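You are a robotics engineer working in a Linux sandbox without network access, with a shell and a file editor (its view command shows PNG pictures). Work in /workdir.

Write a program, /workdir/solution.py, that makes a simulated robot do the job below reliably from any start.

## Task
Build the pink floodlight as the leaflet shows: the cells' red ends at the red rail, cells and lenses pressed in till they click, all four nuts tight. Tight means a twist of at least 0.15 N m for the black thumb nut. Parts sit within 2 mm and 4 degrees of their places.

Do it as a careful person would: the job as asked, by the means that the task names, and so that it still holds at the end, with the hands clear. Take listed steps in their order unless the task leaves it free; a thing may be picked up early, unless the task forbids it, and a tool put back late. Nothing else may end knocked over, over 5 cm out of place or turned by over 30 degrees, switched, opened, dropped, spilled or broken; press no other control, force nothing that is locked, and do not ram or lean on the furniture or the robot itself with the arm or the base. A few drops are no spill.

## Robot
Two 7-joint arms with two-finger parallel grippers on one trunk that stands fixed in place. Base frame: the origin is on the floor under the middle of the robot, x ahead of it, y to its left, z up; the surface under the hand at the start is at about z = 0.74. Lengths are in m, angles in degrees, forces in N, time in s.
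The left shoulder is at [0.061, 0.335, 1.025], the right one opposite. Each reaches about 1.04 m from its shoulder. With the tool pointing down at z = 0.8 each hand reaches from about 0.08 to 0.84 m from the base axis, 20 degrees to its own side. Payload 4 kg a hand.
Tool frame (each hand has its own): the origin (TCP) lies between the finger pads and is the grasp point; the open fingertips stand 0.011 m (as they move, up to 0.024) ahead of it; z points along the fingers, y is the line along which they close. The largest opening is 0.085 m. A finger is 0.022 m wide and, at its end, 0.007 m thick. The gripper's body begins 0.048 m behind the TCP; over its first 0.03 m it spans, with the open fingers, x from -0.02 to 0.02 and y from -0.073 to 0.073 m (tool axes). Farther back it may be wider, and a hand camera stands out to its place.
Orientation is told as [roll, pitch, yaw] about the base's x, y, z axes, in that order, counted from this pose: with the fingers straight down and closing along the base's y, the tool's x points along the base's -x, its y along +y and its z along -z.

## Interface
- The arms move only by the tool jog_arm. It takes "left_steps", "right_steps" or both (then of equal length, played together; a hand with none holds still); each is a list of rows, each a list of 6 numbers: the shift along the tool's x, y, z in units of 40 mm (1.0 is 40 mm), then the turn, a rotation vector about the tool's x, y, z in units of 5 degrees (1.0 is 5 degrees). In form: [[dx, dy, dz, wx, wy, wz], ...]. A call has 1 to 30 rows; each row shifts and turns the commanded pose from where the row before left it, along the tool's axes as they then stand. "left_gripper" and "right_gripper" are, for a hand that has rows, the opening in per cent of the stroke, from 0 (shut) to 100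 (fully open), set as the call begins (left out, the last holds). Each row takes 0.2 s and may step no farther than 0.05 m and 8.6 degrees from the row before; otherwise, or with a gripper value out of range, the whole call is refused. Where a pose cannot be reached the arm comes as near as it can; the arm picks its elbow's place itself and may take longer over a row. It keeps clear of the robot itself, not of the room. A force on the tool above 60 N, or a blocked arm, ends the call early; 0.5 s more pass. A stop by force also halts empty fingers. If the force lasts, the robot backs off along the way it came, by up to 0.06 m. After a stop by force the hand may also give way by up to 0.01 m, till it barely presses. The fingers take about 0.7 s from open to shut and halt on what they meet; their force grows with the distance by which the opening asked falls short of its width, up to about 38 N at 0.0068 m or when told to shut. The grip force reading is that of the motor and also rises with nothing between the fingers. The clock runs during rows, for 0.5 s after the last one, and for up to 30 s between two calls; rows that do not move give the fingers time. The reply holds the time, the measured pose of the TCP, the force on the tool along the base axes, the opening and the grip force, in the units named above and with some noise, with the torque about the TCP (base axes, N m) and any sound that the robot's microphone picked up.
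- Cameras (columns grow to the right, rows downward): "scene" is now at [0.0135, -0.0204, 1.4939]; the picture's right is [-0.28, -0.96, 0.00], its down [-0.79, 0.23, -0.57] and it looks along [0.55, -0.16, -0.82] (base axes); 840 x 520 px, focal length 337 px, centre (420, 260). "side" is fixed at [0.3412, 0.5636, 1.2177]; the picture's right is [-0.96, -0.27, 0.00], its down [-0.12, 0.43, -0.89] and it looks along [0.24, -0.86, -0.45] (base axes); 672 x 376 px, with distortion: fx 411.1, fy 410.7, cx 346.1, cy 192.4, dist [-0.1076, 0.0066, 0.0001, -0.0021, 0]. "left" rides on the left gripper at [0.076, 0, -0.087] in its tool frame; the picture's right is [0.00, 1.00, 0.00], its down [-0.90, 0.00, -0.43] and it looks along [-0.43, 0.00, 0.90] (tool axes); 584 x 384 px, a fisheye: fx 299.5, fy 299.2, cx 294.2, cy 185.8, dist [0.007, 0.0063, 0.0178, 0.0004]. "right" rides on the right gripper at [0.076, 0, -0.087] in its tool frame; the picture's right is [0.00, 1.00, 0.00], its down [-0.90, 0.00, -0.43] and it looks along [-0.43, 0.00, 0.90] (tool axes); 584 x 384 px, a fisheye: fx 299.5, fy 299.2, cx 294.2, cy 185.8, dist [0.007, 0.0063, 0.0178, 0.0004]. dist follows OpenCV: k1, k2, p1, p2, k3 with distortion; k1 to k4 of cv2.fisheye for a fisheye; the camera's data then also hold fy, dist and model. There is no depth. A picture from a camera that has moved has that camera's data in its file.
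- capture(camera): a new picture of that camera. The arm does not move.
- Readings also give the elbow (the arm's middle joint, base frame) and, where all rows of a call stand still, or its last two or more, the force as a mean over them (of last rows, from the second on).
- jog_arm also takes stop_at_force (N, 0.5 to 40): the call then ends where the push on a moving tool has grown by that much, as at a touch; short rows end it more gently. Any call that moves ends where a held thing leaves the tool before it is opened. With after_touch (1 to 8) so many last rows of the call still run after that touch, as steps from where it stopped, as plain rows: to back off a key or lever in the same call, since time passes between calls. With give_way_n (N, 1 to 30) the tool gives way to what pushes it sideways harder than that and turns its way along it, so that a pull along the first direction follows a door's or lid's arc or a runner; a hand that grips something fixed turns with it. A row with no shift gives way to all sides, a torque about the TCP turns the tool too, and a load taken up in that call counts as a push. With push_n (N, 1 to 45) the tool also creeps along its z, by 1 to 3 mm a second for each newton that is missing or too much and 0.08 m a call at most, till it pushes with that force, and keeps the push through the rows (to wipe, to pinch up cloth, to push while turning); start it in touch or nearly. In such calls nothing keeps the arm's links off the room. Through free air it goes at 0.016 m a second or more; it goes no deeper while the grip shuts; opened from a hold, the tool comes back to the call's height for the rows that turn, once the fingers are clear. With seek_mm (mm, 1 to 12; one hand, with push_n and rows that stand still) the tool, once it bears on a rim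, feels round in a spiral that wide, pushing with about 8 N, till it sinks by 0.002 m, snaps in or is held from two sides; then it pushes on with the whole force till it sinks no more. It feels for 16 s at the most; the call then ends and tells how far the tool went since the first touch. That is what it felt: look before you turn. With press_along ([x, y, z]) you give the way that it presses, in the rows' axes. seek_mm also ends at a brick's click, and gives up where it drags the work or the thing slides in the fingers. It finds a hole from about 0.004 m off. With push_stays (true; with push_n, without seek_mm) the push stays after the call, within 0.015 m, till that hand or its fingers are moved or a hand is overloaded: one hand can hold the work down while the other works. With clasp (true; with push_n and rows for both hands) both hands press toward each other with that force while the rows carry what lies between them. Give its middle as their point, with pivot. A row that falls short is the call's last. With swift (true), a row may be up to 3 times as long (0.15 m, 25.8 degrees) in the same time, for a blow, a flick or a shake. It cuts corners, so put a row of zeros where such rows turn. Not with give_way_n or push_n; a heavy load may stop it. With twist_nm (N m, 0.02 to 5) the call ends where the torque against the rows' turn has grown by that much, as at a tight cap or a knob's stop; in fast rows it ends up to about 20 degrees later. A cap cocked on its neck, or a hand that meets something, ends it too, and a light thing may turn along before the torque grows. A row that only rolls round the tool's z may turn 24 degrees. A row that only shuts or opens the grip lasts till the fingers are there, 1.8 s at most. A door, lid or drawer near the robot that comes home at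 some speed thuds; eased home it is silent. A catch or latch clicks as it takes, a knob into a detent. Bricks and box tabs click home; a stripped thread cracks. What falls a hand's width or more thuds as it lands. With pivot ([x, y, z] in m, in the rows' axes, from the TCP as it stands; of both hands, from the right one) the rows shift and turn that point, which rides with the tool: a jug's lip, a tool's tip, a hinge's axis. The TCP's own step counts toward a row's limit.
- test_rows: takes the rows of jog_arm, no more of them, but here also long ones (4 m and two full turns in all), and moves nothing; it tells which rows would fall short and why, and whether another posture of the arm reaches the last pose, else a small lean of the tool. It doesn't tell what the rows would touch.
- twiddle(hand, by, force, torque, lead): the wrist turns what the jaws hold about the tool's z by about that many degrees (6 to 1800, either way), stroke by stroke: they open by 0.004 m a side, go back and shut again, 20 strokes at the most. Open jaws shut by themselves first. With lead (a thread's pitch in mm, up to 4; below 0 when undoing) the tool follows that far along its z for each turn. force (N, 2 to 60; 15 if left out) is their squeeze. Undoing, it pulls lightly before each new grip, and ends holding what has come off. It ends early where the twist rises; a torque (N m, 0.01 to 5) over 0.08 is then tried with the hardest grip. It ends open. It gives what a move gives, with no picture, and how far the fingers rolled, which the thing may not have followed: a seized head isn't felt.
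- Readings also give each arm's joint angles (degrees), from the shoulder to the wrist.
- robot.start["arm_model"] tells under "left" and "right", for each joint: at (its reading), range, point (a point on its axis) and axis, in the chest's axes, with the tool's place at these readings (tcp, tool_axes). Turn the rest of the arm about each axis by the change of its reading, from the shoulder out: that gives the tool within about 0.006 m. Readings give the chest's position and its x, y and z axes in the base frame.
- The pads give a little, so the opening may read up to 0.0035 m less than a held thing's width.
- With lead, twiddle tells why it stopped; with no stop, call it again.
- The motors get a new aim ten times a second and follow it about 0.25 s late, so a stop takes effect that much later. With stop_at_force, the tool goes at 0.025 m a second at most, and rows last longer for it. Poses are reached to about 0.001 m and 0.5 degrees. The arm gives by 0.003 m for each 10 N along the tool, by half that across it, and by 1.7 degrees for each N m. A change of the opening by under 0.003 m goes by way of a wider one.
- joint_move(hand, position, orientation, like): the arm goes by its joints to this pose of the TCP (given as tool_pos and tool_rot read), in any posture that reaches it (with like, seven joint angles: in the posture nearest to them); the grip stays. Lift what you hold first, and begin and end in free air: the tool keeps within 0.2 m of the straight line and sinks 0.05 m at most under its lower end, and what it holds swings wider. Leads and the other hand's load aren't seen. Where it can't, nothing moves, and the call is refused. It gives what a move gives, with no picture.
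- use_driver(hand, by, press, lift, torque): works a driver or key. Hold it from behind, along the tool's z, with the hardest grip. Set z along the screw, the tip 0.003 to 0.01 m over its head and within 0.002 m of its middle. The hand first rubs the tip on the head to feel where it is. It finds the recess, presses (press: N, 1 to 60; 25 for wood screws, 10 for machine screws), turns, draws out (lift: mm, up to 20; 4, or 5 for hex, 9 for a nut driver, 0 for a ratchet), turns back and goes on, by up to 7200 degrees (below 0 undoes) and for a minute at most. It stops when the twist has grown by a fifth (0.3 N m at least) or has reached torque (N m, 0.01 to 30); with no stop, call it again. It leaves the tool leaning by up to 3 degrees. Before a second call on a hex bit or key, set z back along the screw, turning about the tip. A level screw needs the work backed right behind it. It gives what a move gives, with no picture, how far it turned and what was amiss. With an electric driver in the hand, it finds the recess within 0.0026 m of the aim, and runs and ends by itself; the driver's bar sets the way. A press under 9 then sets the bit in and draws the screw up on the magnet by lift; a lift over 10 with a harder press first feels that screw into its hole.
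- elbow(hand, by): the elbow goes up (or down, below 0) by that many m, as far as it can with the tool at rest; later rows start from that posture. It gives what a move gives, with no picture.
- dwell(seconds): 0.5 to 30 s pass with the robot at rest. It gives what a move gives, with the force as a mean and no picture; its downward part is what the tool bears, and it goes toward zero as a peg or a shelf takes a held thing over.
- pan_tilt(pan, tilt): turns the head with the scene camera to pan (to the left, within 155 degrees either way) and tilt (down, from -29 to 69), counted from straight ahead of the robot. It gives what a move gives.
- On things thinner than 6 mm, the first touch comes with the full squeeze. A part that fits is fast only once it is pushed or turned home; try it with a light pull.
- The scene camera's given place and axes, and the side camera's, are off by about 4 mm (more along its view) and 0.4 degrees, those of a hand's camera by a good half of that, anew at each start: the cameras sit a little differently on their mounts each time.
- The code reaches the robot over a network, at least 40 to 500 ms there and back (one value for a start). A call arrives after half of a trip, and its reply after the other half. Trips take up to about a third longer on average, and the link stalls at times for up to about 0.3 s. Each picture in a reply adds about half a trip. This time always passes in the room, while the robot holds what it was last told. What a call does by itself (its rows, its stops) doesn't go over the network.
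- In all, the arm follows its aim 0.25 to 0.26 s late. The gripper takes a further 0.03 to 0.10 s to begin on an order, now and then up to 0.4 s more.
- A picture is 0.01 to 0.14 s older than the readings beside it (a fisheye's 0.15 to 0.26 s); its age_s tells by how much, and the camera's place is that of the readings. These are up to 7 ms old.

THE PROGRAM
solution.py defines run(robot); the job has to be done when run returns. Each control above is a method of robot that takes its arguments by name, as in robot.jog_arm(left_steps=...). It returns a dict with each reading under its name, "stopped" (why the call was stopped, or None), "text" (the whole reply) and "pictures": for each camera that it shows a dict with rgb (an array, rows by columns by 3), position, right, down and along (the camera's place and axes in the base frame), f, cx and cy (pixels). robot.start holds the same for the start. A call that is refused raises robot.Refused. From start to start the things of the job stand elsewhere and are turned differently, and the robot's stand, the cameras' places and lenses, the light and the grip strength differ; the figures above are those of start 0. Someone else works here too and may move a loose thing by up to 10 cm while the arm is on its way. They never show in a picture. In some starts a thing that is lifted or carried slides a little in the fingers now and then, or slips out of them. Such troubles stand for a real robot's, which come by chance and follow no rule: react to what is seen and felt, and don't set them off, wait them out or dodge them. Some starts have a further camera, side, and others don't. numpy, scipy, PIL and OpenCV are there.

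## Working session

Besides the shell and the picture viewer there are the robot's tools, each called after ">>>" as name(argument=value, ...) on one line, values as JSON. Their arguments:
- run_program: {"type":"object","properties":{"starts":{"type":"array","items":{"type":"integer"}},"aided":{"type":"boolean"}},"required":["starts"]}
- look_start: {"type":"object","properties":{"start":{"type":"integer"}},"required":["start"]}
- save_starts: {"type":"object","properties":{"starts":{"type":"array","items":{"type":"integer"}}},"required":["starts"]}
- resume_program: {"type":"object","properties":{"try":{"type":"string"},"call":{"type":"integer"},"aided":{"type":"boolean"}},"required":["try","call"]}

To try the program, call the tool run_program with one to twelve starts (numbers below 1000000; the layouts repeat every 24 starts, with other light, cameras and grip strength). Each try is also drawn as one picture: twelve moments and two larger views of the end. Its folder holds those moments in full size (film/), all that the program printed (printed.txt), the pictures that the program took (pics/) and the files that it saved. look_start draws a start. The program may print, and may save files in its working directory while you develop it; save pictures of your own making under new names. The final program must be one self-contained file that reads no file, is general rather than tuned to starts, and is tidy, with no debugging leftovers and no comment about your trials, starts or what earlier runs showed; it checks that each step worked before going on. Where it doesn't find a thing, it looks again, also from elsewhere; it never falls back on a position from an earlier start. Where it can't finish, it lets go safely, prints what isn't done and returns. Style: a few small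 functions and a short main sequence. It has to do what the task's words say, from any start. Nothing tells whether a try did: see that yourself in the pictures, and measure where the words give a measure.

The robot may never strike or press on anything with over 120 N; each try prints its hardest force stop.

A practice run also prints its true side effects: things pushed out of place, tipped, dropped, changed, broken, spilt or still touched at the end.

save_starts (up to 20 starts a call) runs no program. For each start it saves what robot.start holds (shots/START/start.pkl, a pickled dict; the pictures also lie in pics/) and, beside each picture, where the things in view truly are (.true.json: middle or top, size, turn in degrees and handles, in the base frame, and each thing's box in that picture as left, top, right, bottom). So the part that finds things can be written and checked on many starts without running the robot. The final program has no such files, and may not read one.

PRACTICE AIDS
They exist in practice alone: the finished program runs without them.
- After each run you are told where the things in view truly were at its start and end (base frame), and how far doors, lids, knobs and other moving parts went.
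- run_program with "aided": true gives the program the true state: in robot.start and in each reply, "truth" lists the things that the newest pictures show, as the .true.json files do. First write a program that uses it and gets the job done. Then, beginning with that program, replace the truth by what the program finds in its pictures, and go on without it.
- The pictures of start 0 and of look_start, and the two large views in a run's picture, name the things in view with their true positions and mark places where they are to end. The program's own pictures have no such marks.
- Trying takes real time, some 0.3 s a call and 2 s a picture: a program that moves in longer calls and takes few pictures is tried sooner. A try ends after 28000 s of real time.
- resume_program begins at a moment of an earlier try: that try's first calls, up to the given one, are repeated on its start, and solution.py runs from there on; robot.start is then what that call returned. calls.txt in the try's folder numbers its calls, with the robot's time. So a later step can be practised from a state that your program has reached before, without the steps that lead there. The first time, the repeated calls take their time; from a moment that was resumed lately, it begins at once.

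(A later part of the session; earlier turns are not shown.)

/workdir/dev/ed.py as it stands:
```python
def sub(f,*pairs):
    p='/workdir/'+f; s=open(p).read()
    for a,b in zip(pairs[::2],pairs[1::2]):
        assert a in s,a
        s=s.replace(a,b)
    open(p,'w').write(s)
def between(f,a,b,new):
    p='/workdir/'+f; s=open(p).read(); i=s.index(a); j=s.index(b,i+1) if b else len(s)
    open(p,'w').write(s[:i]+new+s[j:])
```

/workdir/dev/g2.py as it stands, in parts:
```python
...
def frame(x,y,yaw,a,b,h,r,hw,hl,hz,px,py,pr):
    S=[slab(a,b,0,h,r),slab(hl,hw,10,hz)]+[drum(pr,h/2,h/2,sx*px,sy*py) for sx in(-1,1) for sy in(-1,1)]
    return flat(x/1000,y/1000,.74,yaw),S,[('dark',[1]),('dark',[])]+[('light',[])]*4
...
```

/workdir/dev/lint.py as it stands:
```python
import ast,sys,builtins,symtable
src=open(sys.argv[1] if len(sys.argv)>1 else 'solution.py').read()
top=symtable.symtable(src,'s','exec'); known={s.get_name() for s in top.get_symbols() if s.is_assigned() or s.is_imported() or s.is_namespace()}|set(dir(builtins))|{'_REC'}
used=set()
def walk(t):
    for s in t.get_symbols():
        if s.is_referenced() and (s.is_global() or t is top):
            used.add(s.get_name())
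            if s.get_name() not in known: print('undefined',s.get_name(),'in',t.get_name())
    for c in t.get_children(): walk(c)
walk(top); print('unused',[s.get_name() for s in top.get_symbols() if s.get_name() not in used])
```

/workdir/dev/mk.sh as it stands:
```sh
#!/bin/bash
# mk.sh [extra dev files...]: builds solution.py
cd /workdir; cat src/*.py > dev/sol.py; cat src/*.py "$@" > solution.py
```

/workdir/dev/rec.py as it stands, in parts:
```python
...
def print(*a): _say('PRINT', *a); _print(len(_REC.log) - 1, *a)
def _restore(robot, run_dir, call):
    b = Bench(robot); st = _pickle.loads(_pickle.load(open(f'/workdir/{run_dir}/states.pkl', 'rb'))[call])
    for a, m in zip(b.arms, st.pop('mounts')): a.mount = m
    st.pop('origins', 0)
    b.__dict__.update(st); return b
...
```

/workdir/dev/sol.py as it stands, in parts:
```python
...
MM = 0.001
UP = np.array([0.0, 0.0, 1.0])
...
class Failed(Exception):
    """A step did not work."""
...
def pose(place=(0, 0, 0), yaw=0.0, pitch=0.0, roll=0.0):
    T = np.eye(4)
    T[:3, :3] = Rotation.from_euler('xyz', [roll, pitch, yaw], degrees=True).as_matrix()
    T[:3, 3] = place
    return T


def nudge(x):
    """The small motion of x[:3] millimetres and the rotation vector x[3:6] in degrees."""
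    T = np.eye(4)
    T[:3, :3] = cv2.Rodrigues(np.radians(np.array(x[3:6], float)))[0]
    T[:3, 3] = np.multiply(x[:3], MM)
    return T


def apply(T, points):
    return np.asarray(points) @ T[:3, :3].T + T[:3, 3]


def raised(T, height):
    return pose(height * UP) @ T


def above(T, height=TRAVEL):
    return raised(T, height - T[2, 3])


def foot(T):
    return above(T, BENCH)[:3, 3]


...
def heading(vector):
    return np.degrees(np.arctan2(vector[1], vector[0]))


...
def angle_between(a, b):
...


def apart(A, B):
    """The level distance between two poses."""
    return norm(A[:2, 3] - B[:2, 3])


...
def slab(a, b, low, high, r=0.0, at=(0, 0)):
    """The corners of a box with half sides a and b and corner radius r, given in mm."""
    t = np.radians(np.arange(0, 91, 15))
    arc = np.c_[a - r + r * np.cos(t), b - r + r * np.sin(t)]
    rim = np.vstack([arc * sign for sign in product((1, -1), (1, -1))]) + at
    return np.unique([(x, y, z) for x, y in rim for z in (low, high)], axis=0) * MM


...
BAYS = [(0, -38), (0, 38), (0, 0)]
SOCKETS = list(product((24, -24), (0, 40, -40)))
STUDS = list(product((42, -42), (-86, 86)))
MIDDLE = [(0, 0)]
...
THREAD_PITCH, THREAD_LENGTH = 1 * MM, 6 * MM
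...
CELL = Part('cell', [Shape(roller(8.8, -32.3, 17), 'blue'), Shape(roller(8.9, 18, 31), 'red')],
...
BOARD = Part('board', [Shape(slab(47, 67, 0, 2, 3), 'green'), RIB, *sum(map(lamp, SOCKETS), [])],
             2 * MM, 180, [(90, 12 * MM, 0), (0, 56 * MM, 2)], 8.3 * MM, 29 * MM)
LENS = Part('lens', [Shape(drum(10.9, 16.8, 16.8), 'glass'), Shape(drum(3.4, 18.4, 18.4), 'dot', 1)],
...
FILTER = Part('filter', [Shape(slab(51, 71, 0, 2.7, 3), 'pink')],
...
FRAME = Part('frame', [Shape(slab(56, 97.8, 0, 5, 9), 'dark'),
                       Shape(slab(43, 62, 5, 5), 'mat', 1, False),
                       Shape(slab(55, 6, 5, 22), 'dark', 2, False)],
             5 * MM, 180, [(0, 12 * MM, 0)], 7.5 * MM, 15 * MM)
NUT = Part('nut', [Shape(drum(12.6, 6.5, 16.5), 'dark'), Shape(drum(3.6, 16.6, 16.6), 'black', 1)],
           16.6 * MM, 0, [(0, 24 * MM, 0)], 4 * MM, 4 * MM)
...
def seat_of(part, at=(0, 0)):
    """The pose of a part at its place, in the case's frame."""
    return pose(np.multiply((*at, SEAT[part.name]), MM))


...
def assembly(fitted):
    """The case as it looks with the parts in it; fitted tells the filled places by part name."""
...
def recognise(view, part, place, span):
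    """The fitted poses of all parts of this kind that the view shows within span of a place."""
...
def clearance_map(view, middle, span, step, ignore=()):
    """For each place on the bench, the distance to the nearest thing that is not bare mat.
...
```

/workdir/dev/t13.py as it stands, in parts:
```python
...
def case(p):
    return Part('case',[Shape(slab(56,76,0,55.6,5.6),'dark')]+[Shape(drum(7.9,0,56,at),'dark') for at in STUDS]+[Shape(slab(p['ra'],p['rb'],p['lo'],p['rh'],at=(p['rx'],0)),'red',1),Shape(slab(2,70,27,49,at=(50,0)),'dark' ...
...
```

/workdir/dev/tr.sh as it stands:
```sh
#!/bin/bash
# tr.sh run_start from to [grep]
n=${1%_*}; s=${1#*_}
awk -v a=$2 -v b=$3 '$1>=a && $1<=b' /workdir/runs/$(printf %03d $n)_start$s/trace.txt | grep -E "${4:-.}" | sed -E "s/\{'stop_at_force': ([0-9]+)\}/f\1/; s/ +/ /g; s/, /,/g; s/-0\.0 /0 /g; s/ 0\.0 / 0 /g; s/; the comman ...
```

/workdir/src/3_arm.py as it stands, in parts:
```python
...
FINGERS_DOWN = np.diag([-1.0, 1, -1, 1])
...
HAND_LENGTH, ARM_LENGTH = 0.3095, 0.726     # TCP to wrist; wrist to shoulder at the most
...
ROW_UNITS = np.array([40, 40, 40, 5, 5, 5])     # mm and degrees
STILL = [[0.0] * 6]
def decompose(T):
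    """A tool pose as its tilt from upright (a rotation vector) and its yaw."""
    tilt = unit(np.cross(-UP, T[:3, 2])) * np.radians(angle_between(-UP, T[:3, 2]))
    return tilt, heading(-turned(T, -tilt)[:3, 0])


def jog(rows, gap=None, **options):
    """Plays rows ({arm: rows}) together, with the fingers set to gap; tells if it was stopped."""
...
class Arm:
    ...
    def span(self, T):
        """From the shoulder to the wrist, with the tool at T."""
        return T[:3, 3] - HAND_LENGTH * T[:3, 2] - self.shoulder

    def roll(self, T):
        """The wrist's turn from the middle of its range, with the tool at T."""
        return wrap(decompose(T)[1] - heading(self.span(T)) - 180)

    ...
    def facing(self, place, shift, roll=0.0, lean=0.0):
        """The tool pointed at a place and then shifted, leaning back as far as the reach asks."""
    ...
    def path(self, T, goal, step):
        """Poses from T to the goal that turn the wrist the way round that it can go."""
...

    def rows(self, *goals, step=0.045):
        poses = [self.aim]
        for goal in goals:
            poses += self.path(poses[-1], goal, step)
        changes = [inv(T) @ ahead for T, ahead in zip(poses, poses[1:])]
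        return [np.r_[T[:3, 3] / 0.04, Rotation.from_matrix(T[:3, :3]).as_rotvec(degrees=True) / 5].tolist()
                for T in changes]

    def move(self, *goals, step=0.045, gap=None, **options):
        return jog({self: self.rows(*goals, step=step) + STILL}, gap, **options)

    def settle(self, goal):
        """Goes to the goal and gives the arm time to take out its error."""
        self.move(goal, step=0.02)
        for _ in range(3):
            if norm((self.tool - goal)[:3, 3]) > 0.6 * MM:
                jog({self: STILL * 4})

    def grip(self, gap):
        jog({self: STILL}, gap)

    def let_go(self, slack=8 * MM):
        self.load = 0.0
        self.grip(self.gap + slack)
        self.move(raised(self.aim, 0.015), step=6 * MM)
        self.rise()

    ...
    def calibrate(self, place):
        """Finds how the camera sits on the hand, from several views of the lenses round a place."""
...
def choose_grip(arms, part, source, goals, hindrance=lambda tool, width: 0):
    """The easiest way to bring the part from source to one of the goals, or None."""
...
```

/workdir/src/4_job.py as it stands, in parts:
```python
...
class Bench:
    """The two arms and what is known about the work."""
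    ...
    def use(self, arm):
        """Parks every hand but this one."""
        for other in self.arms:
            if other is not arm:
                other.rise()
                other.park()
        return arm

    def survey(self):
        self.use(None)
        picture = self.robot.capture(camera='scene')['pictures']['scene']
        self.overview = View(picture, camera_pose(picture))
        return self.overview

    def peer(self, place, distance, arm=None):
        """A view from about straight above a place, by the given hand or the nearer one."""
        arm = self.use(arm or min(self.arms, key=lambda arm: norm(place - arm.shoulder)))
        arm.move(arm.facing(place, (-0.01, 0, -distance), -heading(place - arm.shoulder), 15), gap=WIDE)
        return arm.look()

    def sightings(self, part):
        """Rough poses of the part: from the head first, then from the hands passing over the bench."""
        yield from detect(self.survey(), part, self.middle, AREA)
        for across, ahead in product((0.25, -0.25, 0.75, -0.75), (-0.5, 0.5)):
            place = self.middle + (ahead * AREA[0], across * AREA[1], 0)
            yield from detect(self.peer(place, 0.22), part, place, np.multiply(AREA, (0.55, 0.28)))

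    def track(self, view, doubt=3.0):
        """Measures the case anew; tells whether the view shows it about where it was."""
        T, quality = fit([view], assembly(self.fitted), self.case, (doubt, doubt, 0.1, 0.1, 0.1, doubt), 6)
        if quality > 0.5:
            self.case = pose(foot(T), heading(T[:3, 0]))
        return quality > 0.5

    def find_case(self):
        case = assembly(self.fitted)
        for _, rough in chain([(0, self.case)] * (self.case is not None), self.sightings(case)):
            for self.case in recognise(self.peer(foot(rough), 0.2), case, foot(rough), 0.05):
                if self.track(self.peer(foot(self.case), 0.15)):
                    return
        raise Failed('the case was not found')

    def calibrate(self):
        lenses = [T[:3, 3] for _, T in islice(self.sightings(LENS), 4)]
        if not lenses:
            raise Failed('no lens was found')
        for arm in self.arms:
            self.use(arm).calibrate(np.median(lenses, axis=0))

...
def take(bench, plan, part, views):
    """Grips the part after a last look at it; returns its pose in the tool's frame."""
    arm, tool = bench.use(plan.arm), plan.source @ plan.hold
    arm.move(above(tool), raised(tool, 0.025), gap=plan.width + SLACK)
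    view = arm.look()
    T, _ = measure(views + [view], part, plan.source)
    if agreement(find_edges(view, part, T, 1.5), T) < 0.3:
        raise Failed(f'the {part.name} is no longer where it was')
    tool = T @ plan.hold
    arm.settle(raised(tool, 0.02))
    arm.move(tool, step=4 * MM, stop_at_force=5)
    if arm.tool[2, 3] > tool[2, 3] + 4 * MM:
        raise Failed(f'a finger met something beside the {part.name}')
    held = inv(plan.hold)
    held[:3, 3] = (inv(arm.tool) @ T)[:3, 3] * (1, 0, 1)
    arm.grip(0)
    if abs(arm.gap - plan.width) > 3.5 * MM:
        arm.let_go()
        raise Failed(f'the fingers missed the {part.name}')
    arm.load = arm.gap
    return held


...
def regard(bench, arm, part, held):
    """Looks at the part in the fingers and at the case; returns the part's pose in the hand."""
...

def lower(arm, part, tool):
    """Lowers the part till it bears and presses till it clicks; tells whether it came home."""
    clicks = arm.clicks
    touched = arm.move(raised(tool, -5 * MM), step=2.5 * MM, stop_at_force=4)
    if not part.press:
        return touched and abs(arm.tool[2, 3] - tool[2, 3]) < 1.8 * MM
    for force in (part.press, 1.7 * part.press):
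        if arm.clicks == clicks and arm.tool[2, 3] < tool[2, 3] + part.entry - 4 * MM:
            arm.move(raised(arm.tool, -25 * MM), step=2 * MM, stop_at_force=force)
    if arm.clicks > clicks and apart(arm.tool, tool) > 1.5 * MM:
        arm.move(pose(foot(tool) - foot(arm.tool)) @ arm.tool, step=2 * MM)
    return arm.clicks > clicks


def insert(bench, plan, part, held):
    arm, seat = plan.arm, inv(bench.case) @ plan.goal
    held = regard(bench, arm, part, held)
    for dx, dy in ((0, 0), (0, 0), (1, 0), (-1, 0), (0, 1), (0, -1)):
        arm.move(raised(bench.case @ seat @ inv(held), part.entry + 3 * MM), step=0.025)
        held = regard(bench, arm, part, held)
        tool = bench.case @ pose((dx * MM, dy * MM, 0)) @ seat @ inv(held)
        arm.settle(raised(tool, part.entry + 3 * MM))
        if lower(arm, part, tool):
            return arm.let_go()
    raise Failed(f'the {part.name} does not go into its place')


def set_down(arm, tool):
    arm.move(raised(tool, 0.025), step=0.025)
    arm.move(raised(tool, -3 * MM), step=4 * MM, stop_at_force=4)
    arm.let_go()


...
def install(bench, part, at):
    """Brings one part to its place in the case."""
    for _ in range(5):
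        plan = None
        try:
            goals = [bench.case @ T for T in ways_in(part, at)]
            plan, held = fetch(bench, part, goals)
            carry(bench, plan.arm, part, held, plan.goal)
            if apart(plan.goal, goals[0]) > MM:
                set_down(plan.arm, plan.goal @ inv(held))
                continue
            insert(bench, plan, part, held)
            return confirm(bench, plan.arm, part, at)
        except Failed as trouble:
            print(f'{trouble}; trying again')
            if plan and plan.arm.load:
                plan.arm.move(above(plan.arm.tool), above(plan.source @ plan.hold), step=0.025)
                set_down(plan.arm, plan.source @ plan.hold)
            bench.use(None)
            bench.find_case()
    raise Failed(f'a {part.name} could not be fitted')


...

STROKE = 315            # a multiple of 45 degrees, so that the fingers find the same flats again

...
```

```bash
cd /workdir/dev
python - <<'E'
from ed import *
between('src/3_arm.py',"    def rows(self","    def move(self",'''    def rows(self, *goals, step=0.045):
        """Rows through the goals, rounded as the robot rounds them."""
        T, rows = self.aim, []
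        for goal in goals:
            for ahead in self.path(T, goal, step):
                change = inv(T) @ ahead
                turn = Rotation.from_matrix(change[:3, :3]).as_rotvec(degrees=True)
                row = np.r_[(change[:3, 3] / MM).round(1), turn.round(2)]
                rows.append((row / ROW_UNITS).tolist())
                T = T @ nudge(row)
        return rows

''')
between('src/3_arm.py',"    def settle(","    def grip(",'''    def feel(self, goal, force, step=2.5 * MM):
        """Goes slowly, which also makes the arm exact, till it meets this force; tells if it did."""
        return self.move(goal, step=step, stop_at_force=force)

''')
sub('src/4_job.py',
'''    arm.settle(raised(tool, 0.02))
    arm.move(tool, step=4 * MM, stop_at_force=5)
''','''    arm.move(raised(tool, 0.021), step=3 * MM)
    arm.feel(tool, 5, 3 * MM)
''',
"    arm.move(raised(tool, -3 * MM), step=4 * MM, stop_at_force=4)\n","    arm.feel(raised(tool, -3 * MM), 4)\n",
"plan.arm.move(above(plan.arm.tool), ","plan.arm.move(above(plan.arm.aim), ")
between('src/4_job.py',"def lower(","def set_down(",'''def lower(arm, part, tool):
    """Lowers the part till it bears and presses till it clicks; tells whether it came home."""
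    clicks = arm.clicks
    touched = arm.feel(raised(tool, -5 * MM), 4)
    if not part.press:
        return touched and abs(arm.tool[2, 3] - tool[2, 3]) < 1.8 * MM
    for force in (part.press, 1.7 * part.press):
        if arm.clicks == clicks and arm.tool[2, 3] < tool[2, 3] + part.entry - 4 * MM:
            arm.feel(raised(arm.aim, -25 * MM), force)
    if arm.clicks > clicks and apart(arm.tool, tool) > 2 * MM:
        arm.move(pose((foot(tool) - foot(arm.tool)) / 2) @ arm.aim, step=2 * MM)
    return arm.clicks > clicks


def insert(bench, plan, part, held):
    arm, seat = plan.arm, inv(bench.case) @ plan.goal
    held = regard(bench, arm, part, held)
    for dx, dy in ((0, 0), (0, 0), (-1, 0), (1, 0), (0, 1), (0, -1)):
        arm.move(raised(bench.case @ seat @ inv(held), part.entry + 0.012), step=0.025)
        held = regard(bench, arm, part, held)
        tool = bench.case @ pose((dx * MM, dy * MM, 0)) @ seat @ inv(held)
        arm.move(raised(tool, part.entry + 6 * MM), step=2.5 * MM)
        if lower(arm, part, tool):
            return arm.let_go(3.4 * MM if part.press else 8 * MM)
    raise Failed(f'the {part.name} does not go into its place')


''')
between('src/4_job.py',"STROKE = 315",None,'''FLAT = 45               # a nut's flats repeat after this turn
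STROKE = 7 * FLAT


def stud(case, at):
    return (case @ seat_of(NUT, at))[:3, 3]


def nearer_pose(bench):
    """The nearest free pose of the case in which each hand stands upright over its two studs."""
    def reached(case):
        return all(norm(bench.arms[at[1] < 0].span(above(pose(stud(case, at)) @ FINGERS_DOWN)))
                   < ARM_LENGTH - 0.012 for at in STUDS)

    def cost(case):
        rim = apply(case, slab(58, 100, 0, 0, 20))
        cells = np.clip(((rim - places[0, 0])[:, :2] / (3 * MM)).astype(int), 0, len(room) - 1)
        return (apart(case, bench.case) + angle_between(case[:3, 0], bench.case[:3, 0]) * MM
                + 5 * max(0, 0.025 - room[tuple(cells.T)].min()))

    own = apply(bench.case, slab(75, 115, 0, 90))
    places, room = clearance_map(bench.survey(), foot(bench.case), 0.3, 3 * MM, [own])
    cases = [pose((dx * MM, dy * MM, 0)) @ bench.case @ pose(yaw=yaw)
             for dx, dy, yaw in product(range(0, -180, -10), range(-60, 61, 20), range(-20, 21, 5))]
    cases = list(filter(reached, cases))
    if not cases:
        raise Failed('the studs are out of reach')
    return min(cases, key=cost)


def slide_case(bench, goal):
    """Slides the case over the mat by the bar of its frame."""
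    for _ in range(3):
        if apart(bench.case, goal) < 6 * MM and angle_between(bench.case[:3, 0], goal[:3, 0]) < 3:
            return
        plan = choose_grip(bench.arms, FRAME._replace(period=360), bench.case @ seat_of(FRAME),
                           [goal @ seat_of(FRAME)])
        held = take(bench, plan, FRAME, [])
        plan.arm.move(plan.goal @ inv(held), step=5 * MM, stop_at_force=25)
        T = plan.arm.tool @ held
        bench.case = pose(foot(T), heading(T[:3, 0]))
        plan.arm.let_go()
        if not bench.track(bench.peer(foot(bench.case), 0.15, plan.arm)):
            bench.find_case()
    raise Failed('the case does not slide')


def spin(angle, pitch=0.0, step=22.5):
    """Rows that roll the tool and follow a thread."""
    count = max(1, int(np.ceil(abs(angle) / step)))
    return [(np.array([0, 0, pitch / MM / 360, 0, 0, 1]) * angle / count / ROW_UNITS).tolist()] * count


def straddle(arm, place):
    """Sets the open fingers round a nut, with the wrist wound back; returns the tool's pose."""
    tool = arm.facing(place, (0, 0, -0.029), STROKE / 2)
    arm.move(raised(tool, 0.025), gap=0.036)
    if arm.feel(tool, 5):
        raise Failed('a finger met a nut')
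    return tool


def tighten(arm):
    """Turns on slowly with the full grip; tells whether the nut withstands the twist, twice over."""
    arm.grip(0)
    for _ in range(2):
        angle = min(80, arm.roll(arm.aim) + STROKE / 2)
        if angle < 5 or not jog({arm: spin(angle, step=4) + STILL}, twist_nm=0.25):
            return False
    return True


def screw_down(bench, studs):
    """Screws down two opposite nuts ({arm: stud}); each hand keeps the case still for the other."""
    tools = {arm: straddle(arm, stud(bench.case, at)) for arm, at in studs.items()}
    turns, loose = dict.fromkeys(studs, 0.0), list(studs)
    for _ in range(16):
        rolls = {arm: arm.roll(arm.aim) for arm in studs}
        strokes = {arm: spin((rolls[arm] + STROKE / 2 + 1) // FLAT * FLAT, THREAD_PITCH) for arm in loose}
        if jog({arm: STILL * 3 + strokes.get(arm, []) + STILL for arm in studs}, 0.0205, twist_nm=0.1):
            loose = [arm for arm in loose if not tighten(arm)]
        if not loose:
            break
        rows = {}
        for arm, tool in tools.items():
            turns[arm] += (rolls[arm] - arm.roll(arm.aim)) / 360
            place = tool[:3, 3] - min(turns[arm] * THREAD_PITCH, THREAD_LENGTH) * UP
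            upright = pose(place, decompose(arm.aim)[1]) @ FINGERS_DOWN
            back = (STROKE / 2 + 1 - arm.roll(arm.aim)) // FLAT * FLAT
            rows[arm] = STILL * 2 + arm.rows(upright) + spin(-back)
        jog(rows, 0.034)
    jog({arm: STILL for arm in studs}, 0.036)
    jog({arm: arm.rows(raised(arm.aim, 0.035), step=0.01) for arm in studs})
    print({arm.name: round(turns[arm] + (rolls[arm] - arm.roll(arm.aim)) / 360, 2) for arm in studs}, len(loose))


def fasten(bench):
    home = bench.case
    slide_case(bench, nearer_pose(bench))
    left, right = bench.arms
    for x, y in STUDS[1::2]:
        screw_down(bench, {left: (x, y), right: (-x, -y)})
        if not bench.track(bench.peer(foot(bench.case), 0.15)):
            bench.find_case()
    slide_case(bench, home)


def run(robot):
    bench = Bench(robot)
    bench.calibrate()
    bench.find_case()
    bench.middle = bench.case[:3, 3] - (0.1, 0, 0)
    for part, places in ((CELL, BAYS), (BOARD, MIDDLE), (LENS, SOCKETS), (FILTER, MIDDLE),
                         (FRAME, MIDDLE), (NUT, STUDS)):
        for at in places:
            install(bench, part, at)
    fasten(bench)
    bench.use(None)
''')
E
cd ..; tail -4 runs/017_start12/calls.txt; cat > dev/x1.py <<'E'


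def run(robot):
    bench = _restore(robot, 'runs/017_start12', 569)
    fasten(bench)
    bench.use(None)
E
dev/mk.sh dev/x1.py dev/rec.py; python dev/lint.py
```

```text
566 805.8 s capture
567 807.1 s jog_arm
568 807.3 s capture
569 810.5 s joint_move
unused []
```

```bash
cd /workdir/dev && python - <<'E'
from ed import *
sub('src/4_job.py','''        if not bench.track(bench.peer(foot(bench.case), 0.15, plan.arm)):
            bench.find_case()
''','''        bench.find_case(plan.arm)
''','''        screw_down(bench, {left: (x, y), right: (-x, -y)})
        if not bench.track(bench.peer(foot(bench.case), 0.15)):
            bench.find_case()
''','''        bench.find_case(left)
        screw_down(bench, {left: (x, y), right: (-x, -y)})
    bench.find_case()
''')
between('src/4_job.py',"    def find_case(","    def calibrate(",'''    def find_case(self, arm=None):
        """Looks for the case where it last was, then all over the bench."""
        if self.case is not None and self.track(self.peer(foot(self.case), 0.15, arm)):
            return
        case = assembly(self.fitted)
        for _, rough in chain([(0, self.case)] * (self.case is not None), self.sightings(case)):
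            for self.case in recognise(self.peer(foot(rough), 0.2, arm), case, foot(rough), 0.05):
                if self.track(self.peer(foot(self.case), 0.15, arm)):
                    return
        raise Failed('the case was not found')

''')
E
cd ..; dev/mk.sh dev/x1.py dev/rec.py; python dev/lint.py
```

```text
unused []
```

>>> resume_program(try="runs/017_start12", call=569, aided=true)

```text
start 12: the program ran to its end; ended at 1116 s after 83 calls; force stops 0; side effects: none; picture: runs/020_start12/film.png
truly, at the start (base frame, m): floodlight case middle [0.754, -0.193, 0.775], turned -90.0 degrees; lamp board middle [0.644, -0.431, 0.748], turned -75.0 degrees; pink filter middle [0.795, -0.419, 0.746], turned -95.0 degrees; front frame middle [0.794, 0.032, 0.751], turned -90.0 degrees; lithium cell middle [0.57, 0.163, 0.749], turned -52.0 degrees; lithium cell middle [0.553, -0.003, 0.749], turned 55.0 degrees; lithium cell middle [0.67, -0.045, 0.749], turned 56.0 degrees; lamp lens middle [0.504, -0.098, 0.749], turned -94.0 degrees; lamp lens middle [0.56, -0.083, 0.749], turned -162.0 degrees; lamp lens middle [0.564, -0.175, 0.749], turned -81.0 degrees; lamp lens middle [0.622, -0.059, 0.749], turned 117.0 degrees; lamp lens middle [0.59, -0.124, 0.749], turned -80.0 degrees; lamp lens middle [0.658, -0.104, 0.749], turned -95.0 degrees; black thumb nut middle [0.539, -0.214, 0.748], turned -111.0 degrees; black thumb nut middle [0.554, -0.319, 0.748], turned 21.0 degrees; black thumb nut middle [0.603, -0.256, 0.748], turned -101.0 degrees
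truly, at the end (base frame, m): floodlight case middle [0.751, -0.192, 0.775], turned -89.0 degrees; lamp board middle [0.752, -0.192, 0.776], turned 91.0 degrees; pink filter middle [0.751, -0.192, 0.796], turned -89.0 degrees; front frame middle [0.75, -0.191, 0.807], turned -89.0 degrees; lithium cell middle [0.751, -0.192, 0.757], turned -89.0 degrees; lithium cell middle [0.751, -0.154, 0.757], turned -89.0 degrees; lithium cell middle [0.752, -0.23, 0.757], turned -89.0 degrees; lamp lens middle [0.728, -0.232, 0.779], turned -96.0 degrees; lamp lens middle [0.728, -0.192, 0.779], turned 179.0 degrees; lamp lens middle [0.727, -0.152, 0.779], turned -82.0 degrees; lamp lens middle [0.775, -0.151, 0.779], turned 85.0 degrees; lamp lens middle [0.776, -0.231, 0.779], turned -99.0 degrees; lamp lens middle [0.776, -0.191, 0.779], turned -109.0 degrees; black thumb nut middle [0.71, -0.278, 0.809], turned -160.0 degrees; black thumb nut middle [0.708, -0.106, 0.809], turned -17.0 degrees; black thumb nut middle [0.792, -0.105, 0.809], turned -124.0 degrees
40 {'left': np.float64(6.09), 'right': np.float64(6.06)} 0
68 {'left': np.float64(6.03), 'right': np.float64(6.11)} 0
real 799 cpu 2
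```

```bash
cd /workdir; dev/tr.sh 20_12 0 42 | sed -E "s/\{'twist_nm': ([0-9.]+)\}/tw\1/; s/stopped in row ([0-9]+) \((.)[a-z]* hand\).*/r\1\2/; s/ d \[[^]]*\]//" | awk '$1<16 || $1>26' | cut -c1-150
```

```text
 3 fit take frame 751.5 -191.7 796.0 | 0 0 0.3 q 0.54 TRUE 752 -191 796 y0 t0
 5 jog r t 818.5 f5 [0.7512,-0.1918,0.8287] [-0.4,3.0,-179.8] F [0.7,0.1,0.6] M -0.02 g 0.0239 
 6 TAKE frame right cost 0.1 gap 0.0117 real 14
 7 jog r t 826.2 f25 [0.6222,-0.1507,0.8297] [0.0,3.1,-164.8] F [1.3,-0.6,-0.2] M -0.02 g 0.0117 
 12 fit track case 622.7 -150.9 740.0 | 0 0 15.1 q 0.99 TRUE 624 -151 740 y15 t0
 15 fit track case 622.6 -151.0 740.0 | 0 0 15.2 q 1.00 TRUE 624 -151 740 y15 t0
 28 jog l t 916.3 tw0.1 [0.6412,-0.0567,0.8309] [0.0,0.0,-11.7] F [0.4,0.7,0.4] M -0.01 g 0.0233 
 28 jog r t 916.3 tw0.1 [0.6049,-0.2447,0.8318] [0.1,-0.2,32.1] F [0.2,0.7,-0.3] M -0.01 g 0.0234 
 30 jog l t 930.0 tw0.1 [0.6413,-0.0568,0.8302] [0.1,-0.1,-11.7] F [0.1,-0.2,-0.3] M 0 g 0.023 
 30 jog r t 930.0 tw0.1 [0.6051,-0.2445,0.8296] [0.0,-0.2,31.9] F [-0.3,0.7,0.5] M -0.02 g 0.023 
 32 jog l t 943.0 tw0.1 [0.6408,-0.0571,0.829] [-0.1,0.0,28.6] F [-1.6,-1.1,1.0] M -0.06 g 0.0231 STOP r16r
 32 jog r t 943.0 tw0.1 [0.6045,-0.2455,0.8295] [0.1,-0.1,72.1] F [1.8,0.4,0.9] M -0.08 g 0.0232 STOP r16r
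 34 jog l t 947.8 tw0.25 [0.6413,-0.0571,0.829] [-0.1,0.0,4.2] F [-0.2,0.1,0.6] M -0.15 g 0.0231 STOP r8l
 35 jog l t 948.8 tw0.25 [0.6413,-0.057,0.8289] [-0.1,0.0,2.1] F [-0.2,1.0,0.4] M -0.1 g 0.0229 STOP r2l
 37 jog r t 952.2 tw0.25 [0.6037,-0.245,0.8297] [0.1,-0.2,59.3] F [0.4,-0.2,-0.4] M -0.17 g 0.0232 STOP r5r
 38 jog r t 953.3 tw0.25 [0.6035,-0.2448,0.8297] [0.1,-0.2,56.3] F [0.7,-0.2,0.2] M -0.16 g 0.0232 STOP r3r
 40 PRINT {'left': np.float64(6.09),'right': np.float64(6.06)} 0
```

View /workdir/runs/020_start12/film.png

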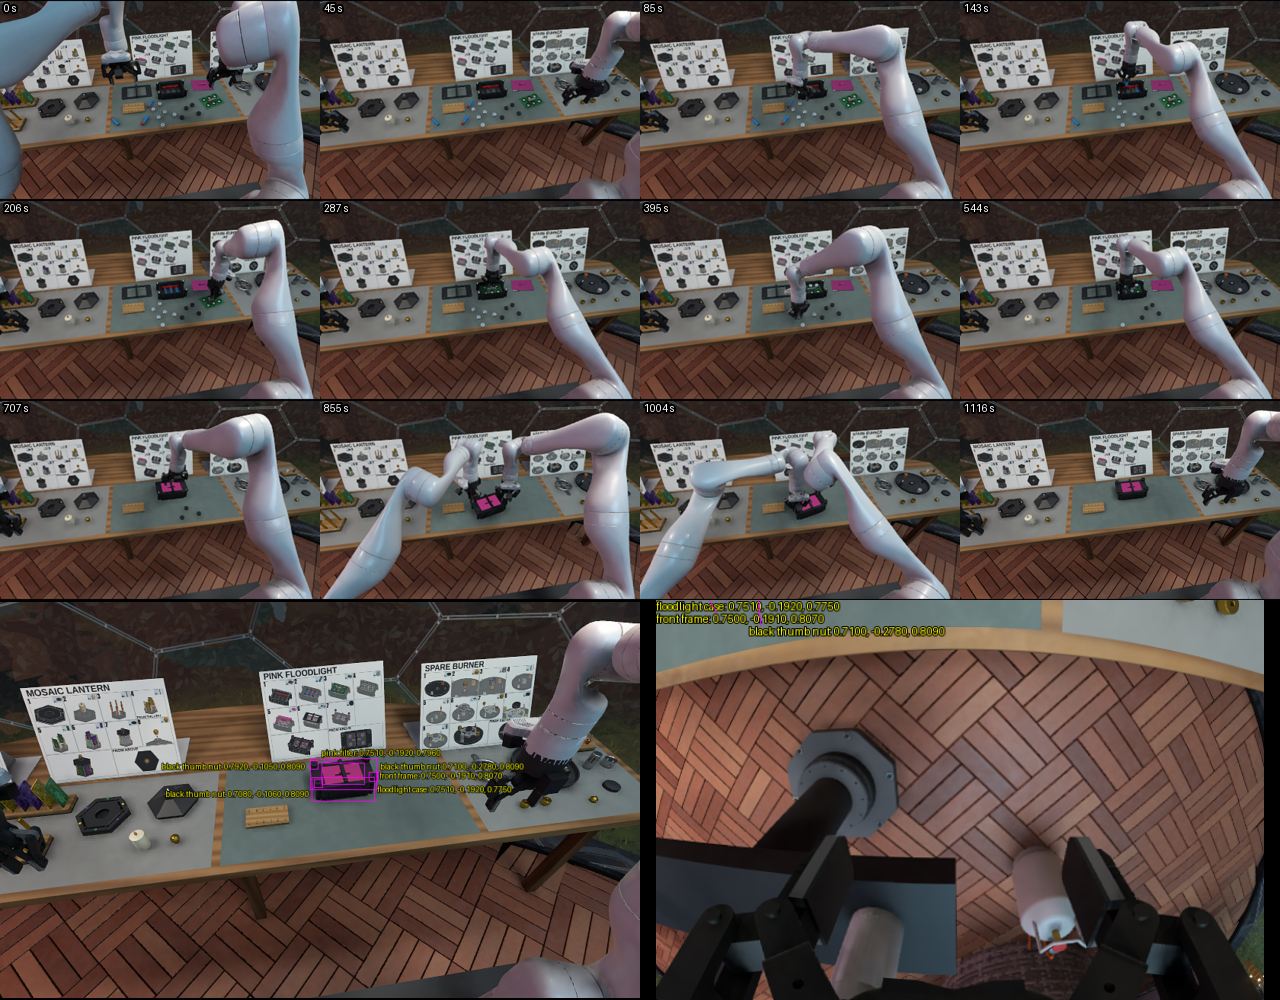

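```bash
cd /workdir && wc src/*.py && cat src/1_parts.py
```

```text
  219  1325  8794 src/1_parts.py
  224  1392 11173 src/2_vision.py
  235  1378 10773 src/3_arm.py
  381  2099 16580 src/4_job.py
 1059  6194 47320 total
"""Builds the pink floodlight: cells, lamp board, lenses, filter, frame, thumb nuts.

The head camera finds the parts roughly. The hand cameras, calibrated on the
lenses, measure them by fitting their outlines: on the bench, in the fingers
and in the case. Poses are 4x4 matrices in the base frame, in metres.
"""
from collections import namedtuple
from functools import lru_cache
from itertools import chain, islice, product, takewhile

import cv2
import numpy as np
from numpy.linalg import inv, norm
from scipy import ndimage
from scipy.optimize import least_squares
from scipy.spatial.transform import Rotation

MM = 0.001
UP = np.array([0.0, 0.0, 1.0])
BENCH = 0.74                    # the height of the bench
TRAVEL = BENCH + 0.122          # the TCP's height on its way between places


class Failed(Exception):
    """A step did not work."""


# ---------------------------------------------------------------- geometry

def pose(place=(0, 0, 0), yaw=0.0, pitch=0.0, roll=0.0):
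    T = np.eye(4)
    T[:3, :3] = Rotation.from_euler('xyz', [roll, pitch, yaw], degrees=True).as_matrix()
    T[:3, 3] = place
    return T


def nudge(x):
    """The small motion of x[:3] millimetres and the rotation vector x[3:6] in degrees."""
    T = np.eye(4)
    T[:3, :3] = cv2.Rodrigues(np.radians(np.array(x[3:6], float)))[0]
    T[:3, 3] = np.multiply(x[:3], MM)
    return T


def apply(T, points):
    return np.asarray(points) @ T[:3, :3].T + T[:3, 3]


def raised(T, height):
    return pose(height * UP) @ T


def above(T, height=TRAVEL):
    return raised(T, height - T[2, 3])


def foot(T):
    return above(T, BENCH)[:3, 3]


def turned(T, rotvec):
    """T turned about its own origin by a rotation vector in base axes (radians)."""
    T = T.copy()
    T[:3, :3] = cv2.Rodrigues(np.array(rotvec, float))[0] @ T[:3, :3]
    return T


def wrap(angle, period=360):
    return (angle + period / 2) % period - period / 2


def heading(vector):
    return np.degrees(np.arctan2(vector[1], vector[0]))


def unit(vector):
    return vector / (norm(vector) + 1e-12)


def angle_between(a, b):
    return np.degrees(np.arccos(np.clip(unit(a) @ unit(b), -1, 1)))


def apart(A, B):
    """The level distance between two poses."""
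    return norm(A[:2, 3] - B[:2, 3])


# ---------------------------------------------------------------- the parts

# A tone is a typical colour and the mix of r, g, b that drops at its outline.
GREY = np.array([1, 1, 1]) / 3
TONES = {'dark': ((50, 50, 54), -GREY), 'black': ((12, 12, 12), -1.5 * GREY),
         'dot': ((110, 130, 145), -GREY), 'glass': ((180, 198, 215), GREY),
         'white': ((205, 205, 200), GREY), 'steel': ((150, 150, 155), GREY),
         'mat': ((105, 120, 116), GREY), 'red': ((175, 40, 40), (1, -0.7, -0.1)),
         'pink': ((175, 55, 130), (0.7, -0.55, 0.1)), 'blue': ((45, 120, 185), (-0.7, 0, 0.7)),
         'green': ((45, 115, 65), (-1, 1, 0)), 'yellow': ((210, 180, 50), (0.3, 0.3, -0.8))}

# A shape is a convex body. It hides the outlines of shapes in its own and in lower layers.
Shape = namedtuple('Shape', 'points tone layer traced', defaults=(0, True))

# top: the height of the face seen from above. period: the turn after which it looks the same.
# grips: (turn of the fingers' closing line from the part's y, width there, reluctance).
# floor: how low the fingertips may reach. entry: the height over its seat at which it
# first can touch. press: the force that clicks it in.
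Part = namedtuple('Part', 'name shapes top period grips floor entry press',
                  defaults=((), 0, 0, 0))


def slab(a, b, low, high, r=0.0, at=(0, 0)):
    """The corners of a box with half sides a and b and corner radius r, given in mm."""
    t = np.radians(np.arange(0, 91, 15))
    arc = np.c_[a - r + r * np.cos(t), b - r + r * np.sin(t)]
    rim = np.vstack([arc * sign for sign in product((1, -1), (1, -1))]) + at
    return np.unique([(x, y, z) for x, y in rim for z in (low, high)], axis=0) * MM


def drum(r, low, high, at=(0, 0)):
    return slab(r, r, low, high, r, at)


def roller(r, start, end):
    """A cylinder that lies along x."""
    return apply(pose((0, 0, r * MM), pitch=90), drum(r, start, end))


BAYS = [(0, -38), (0, 38), (0, 0)]
SOCKETS = list(product((24, -24), (0, 40, -40)))
STUDS = list(product((42, -42), (-86, 86)))
MIDDLE = [(0, 0)]
SEAT = {'cell': 8, 'board': 28, 'lens': 30, 'filter': 49, 'frame': 56, 'nut': 67}
THREAD_PITCH, THREAD_LENGTH = 1 * MM, 6 * MM


def lamp(at):
    return [Shape(drum(14, 2, 2, at), 'dark', 1, False), Shape(drum(7, 2.3, 2.3, at), 'white', 2),
            Shape(drum(2.8, 2.3, 2.3, at), 'yellow', 3)]


RIB = Shape(slab(6, 28, 2, 17), 'steel', 4, False)
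CELL = Part('cell', [Shape(roller(8.8, -32.3, 17), 'blue'), Shape(roller(8.9, 18, 31), 'red')],
            12 * MM, 360, [(0, 18 * MM, 0)], 3 * MM, 18 * MM, 13)
BOARD = Part('board', [Shape(slab(47, 67, 0, 2, 3), 'green'), RIB, *sum(map(lamp, SOCKETS), [])],
             2 * MM, 180, [(90, 12 * MM, 0), (0, 56 * MM, 2)], 8.3 * MM, 29 * MM)
LENS = Part('lens', [Shape(drum(10.9, 16.8, 16.8), 'glass'), Shape(drum(3.4, 18.4, 18.4), 'dot', 1)],
            18.4 * MM, 0, [(0, 21.6 * MM, 0)], 8.7 * MM, 7 * MM, 10)
FILTER = Part('filter', [Shape(slab(51, 71, 0, 2.7, 3), 'pink')],
              3 * MM, 180, [(90, 6 * MM, 0), (0, 48 * MM, 2)], 4.3 * MM, 8 * MM)
FRAME = Part('frame', [Shape(slab(56, 97.8, 0, 5, 9), 'dark'),
                       Shape(slab(43, 62, 5, 5), 'mat', 1, False),
                       Shape(slab(55, 6, 5, 22), 'dark', 2, False)],
             5 * MM, 180, [(0, 12 * MM, 0)], 7.5 * MM, 15 * MM)
NUT = Part('nut', [Shape(drum(12.6, 6.5, 16.5), 'dark'), Shape(drum(3.6, 16.6, 16.6), 'black', 1)],
           16.6 * MM, 0, [(0, 24 * MM, 0)], 4 * MM, 4 * MM)


def extent(part):
    return max(norm(shape.points[:, :2], axis=1).max() for shape in part.shapes)


def outgrown(part, margin=8):
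    """A convex body that holds the whole part, with a margin in mm."""
    a, b, top = abs(np.vstack([shape.points for shape in part.shapes])).max(axis=0) / MM
    return slab(a + margin, b + margin, 0, top, margin if part.period else a + margin)


def seat_of(part, at=(0, 0)):
    """The pose of a part at its place, in the case's frame."""
    return pose(np.multiply((*at, SEAT[part.name]), MM))


def seated(part, at, layer, shapes=None, **changes):
    """The shapes of a part at its place in the case, raised by so many layers."""
    return [shape._replace(points=apply(seat_of(part, at), shape.points),
                           layer=shape.layer + layer, **changes) for shape in shapes or part.shapes]


def assembly(fitted):
    """The case as it looks with the parts in it; fitted tells the filled places by part name."""
    body = [slab(56, 76, 0, 55.6, 5.6)] + [drum(7.9, 0, 56, at) for at in STUDS]
    walls = [Shape(points, 'dark') for points in body]
    backdrop = [Shape(points, 'dark', 0, False) for points in body]
    if fitted['frame']:
        window = Shape(slab(43, 62, 61, 61), 'pink', 3, False)
        shapes = backdrop + seated(FRAME, (0, 0), 1) + [window]
        shapes += sum((seated(NUT, at, 4, traced=False) for at in fitted['nut']), [])
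    elif fitted['filter']:
        shapes = walls + seated(FILTER, (0, 0), 1, traced=False)
    elif fitted['board']:
        lamps = sum((lamp(at) for at in SOCKETS if at not in fitted['lens']), [])
        shapes = (backdrop if lamps else walls) + [Shape(slab(42, 62, 30, 30), 'green', 1, False)]
        shapes += seated(BOARD, (0, 0), 1, [RIB] + lamps)
        shapes += sum((seated(LENS, at, 6, traced=bool(lamps)) for at in fitted['lens']), [])
    else:
        shapes = walls + [Shape(slab(4.6, 56.1, 3.6, 23.7, at=(39.5, 0)), 'red', 1),
                          Shape(slab(2, 70, 27, 49, at=(50, 0)), 'dark', 2, False)]
        shapes += sum((seated(CELL, at, 1, traced=False) for at in fitted['cell']), [])
    fins = Shape(slab(58, 66, 5, 44), 'dark', 0, False)
    return Part('case', shapes + [fins], 56 * MM, 360)


def tip_length(gap):
    """How far the fingertips stand ahead of the TCP at this opening."""
    return np.interp(gap, [0.02, 0.04, 0.06, 0.085], [0.0242, 0.0225, 0.0186, 0.011])


def gripper_bodies(gap):
    """The fingers, their links and the palm as convex bodies in the tool frame."""
    g, tip = gap / 2 / MM, tip_length(gap) / MM
    pad = slab(11, 3.5, tip - 38, tip - 1, at=(0, g + 4))
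    back = np.vstack([slab(7, 2, tip - 8, tip - 8, at=(0, g + 8)),
                      slab(7, 5, tip - 40, tip - 20, at=(0, g + 11))])
    links = np.vstack([slab(17, 12, tip - 52, tip - 43, at=(0, g + 21)),
                       slab(19, 26, -70, -70, at=(0, 40))])
    side = [pad, back, links]
    return side + [body * (1, -1, 1) for body in side] + [slab(36, 45, -80, -68)]
```

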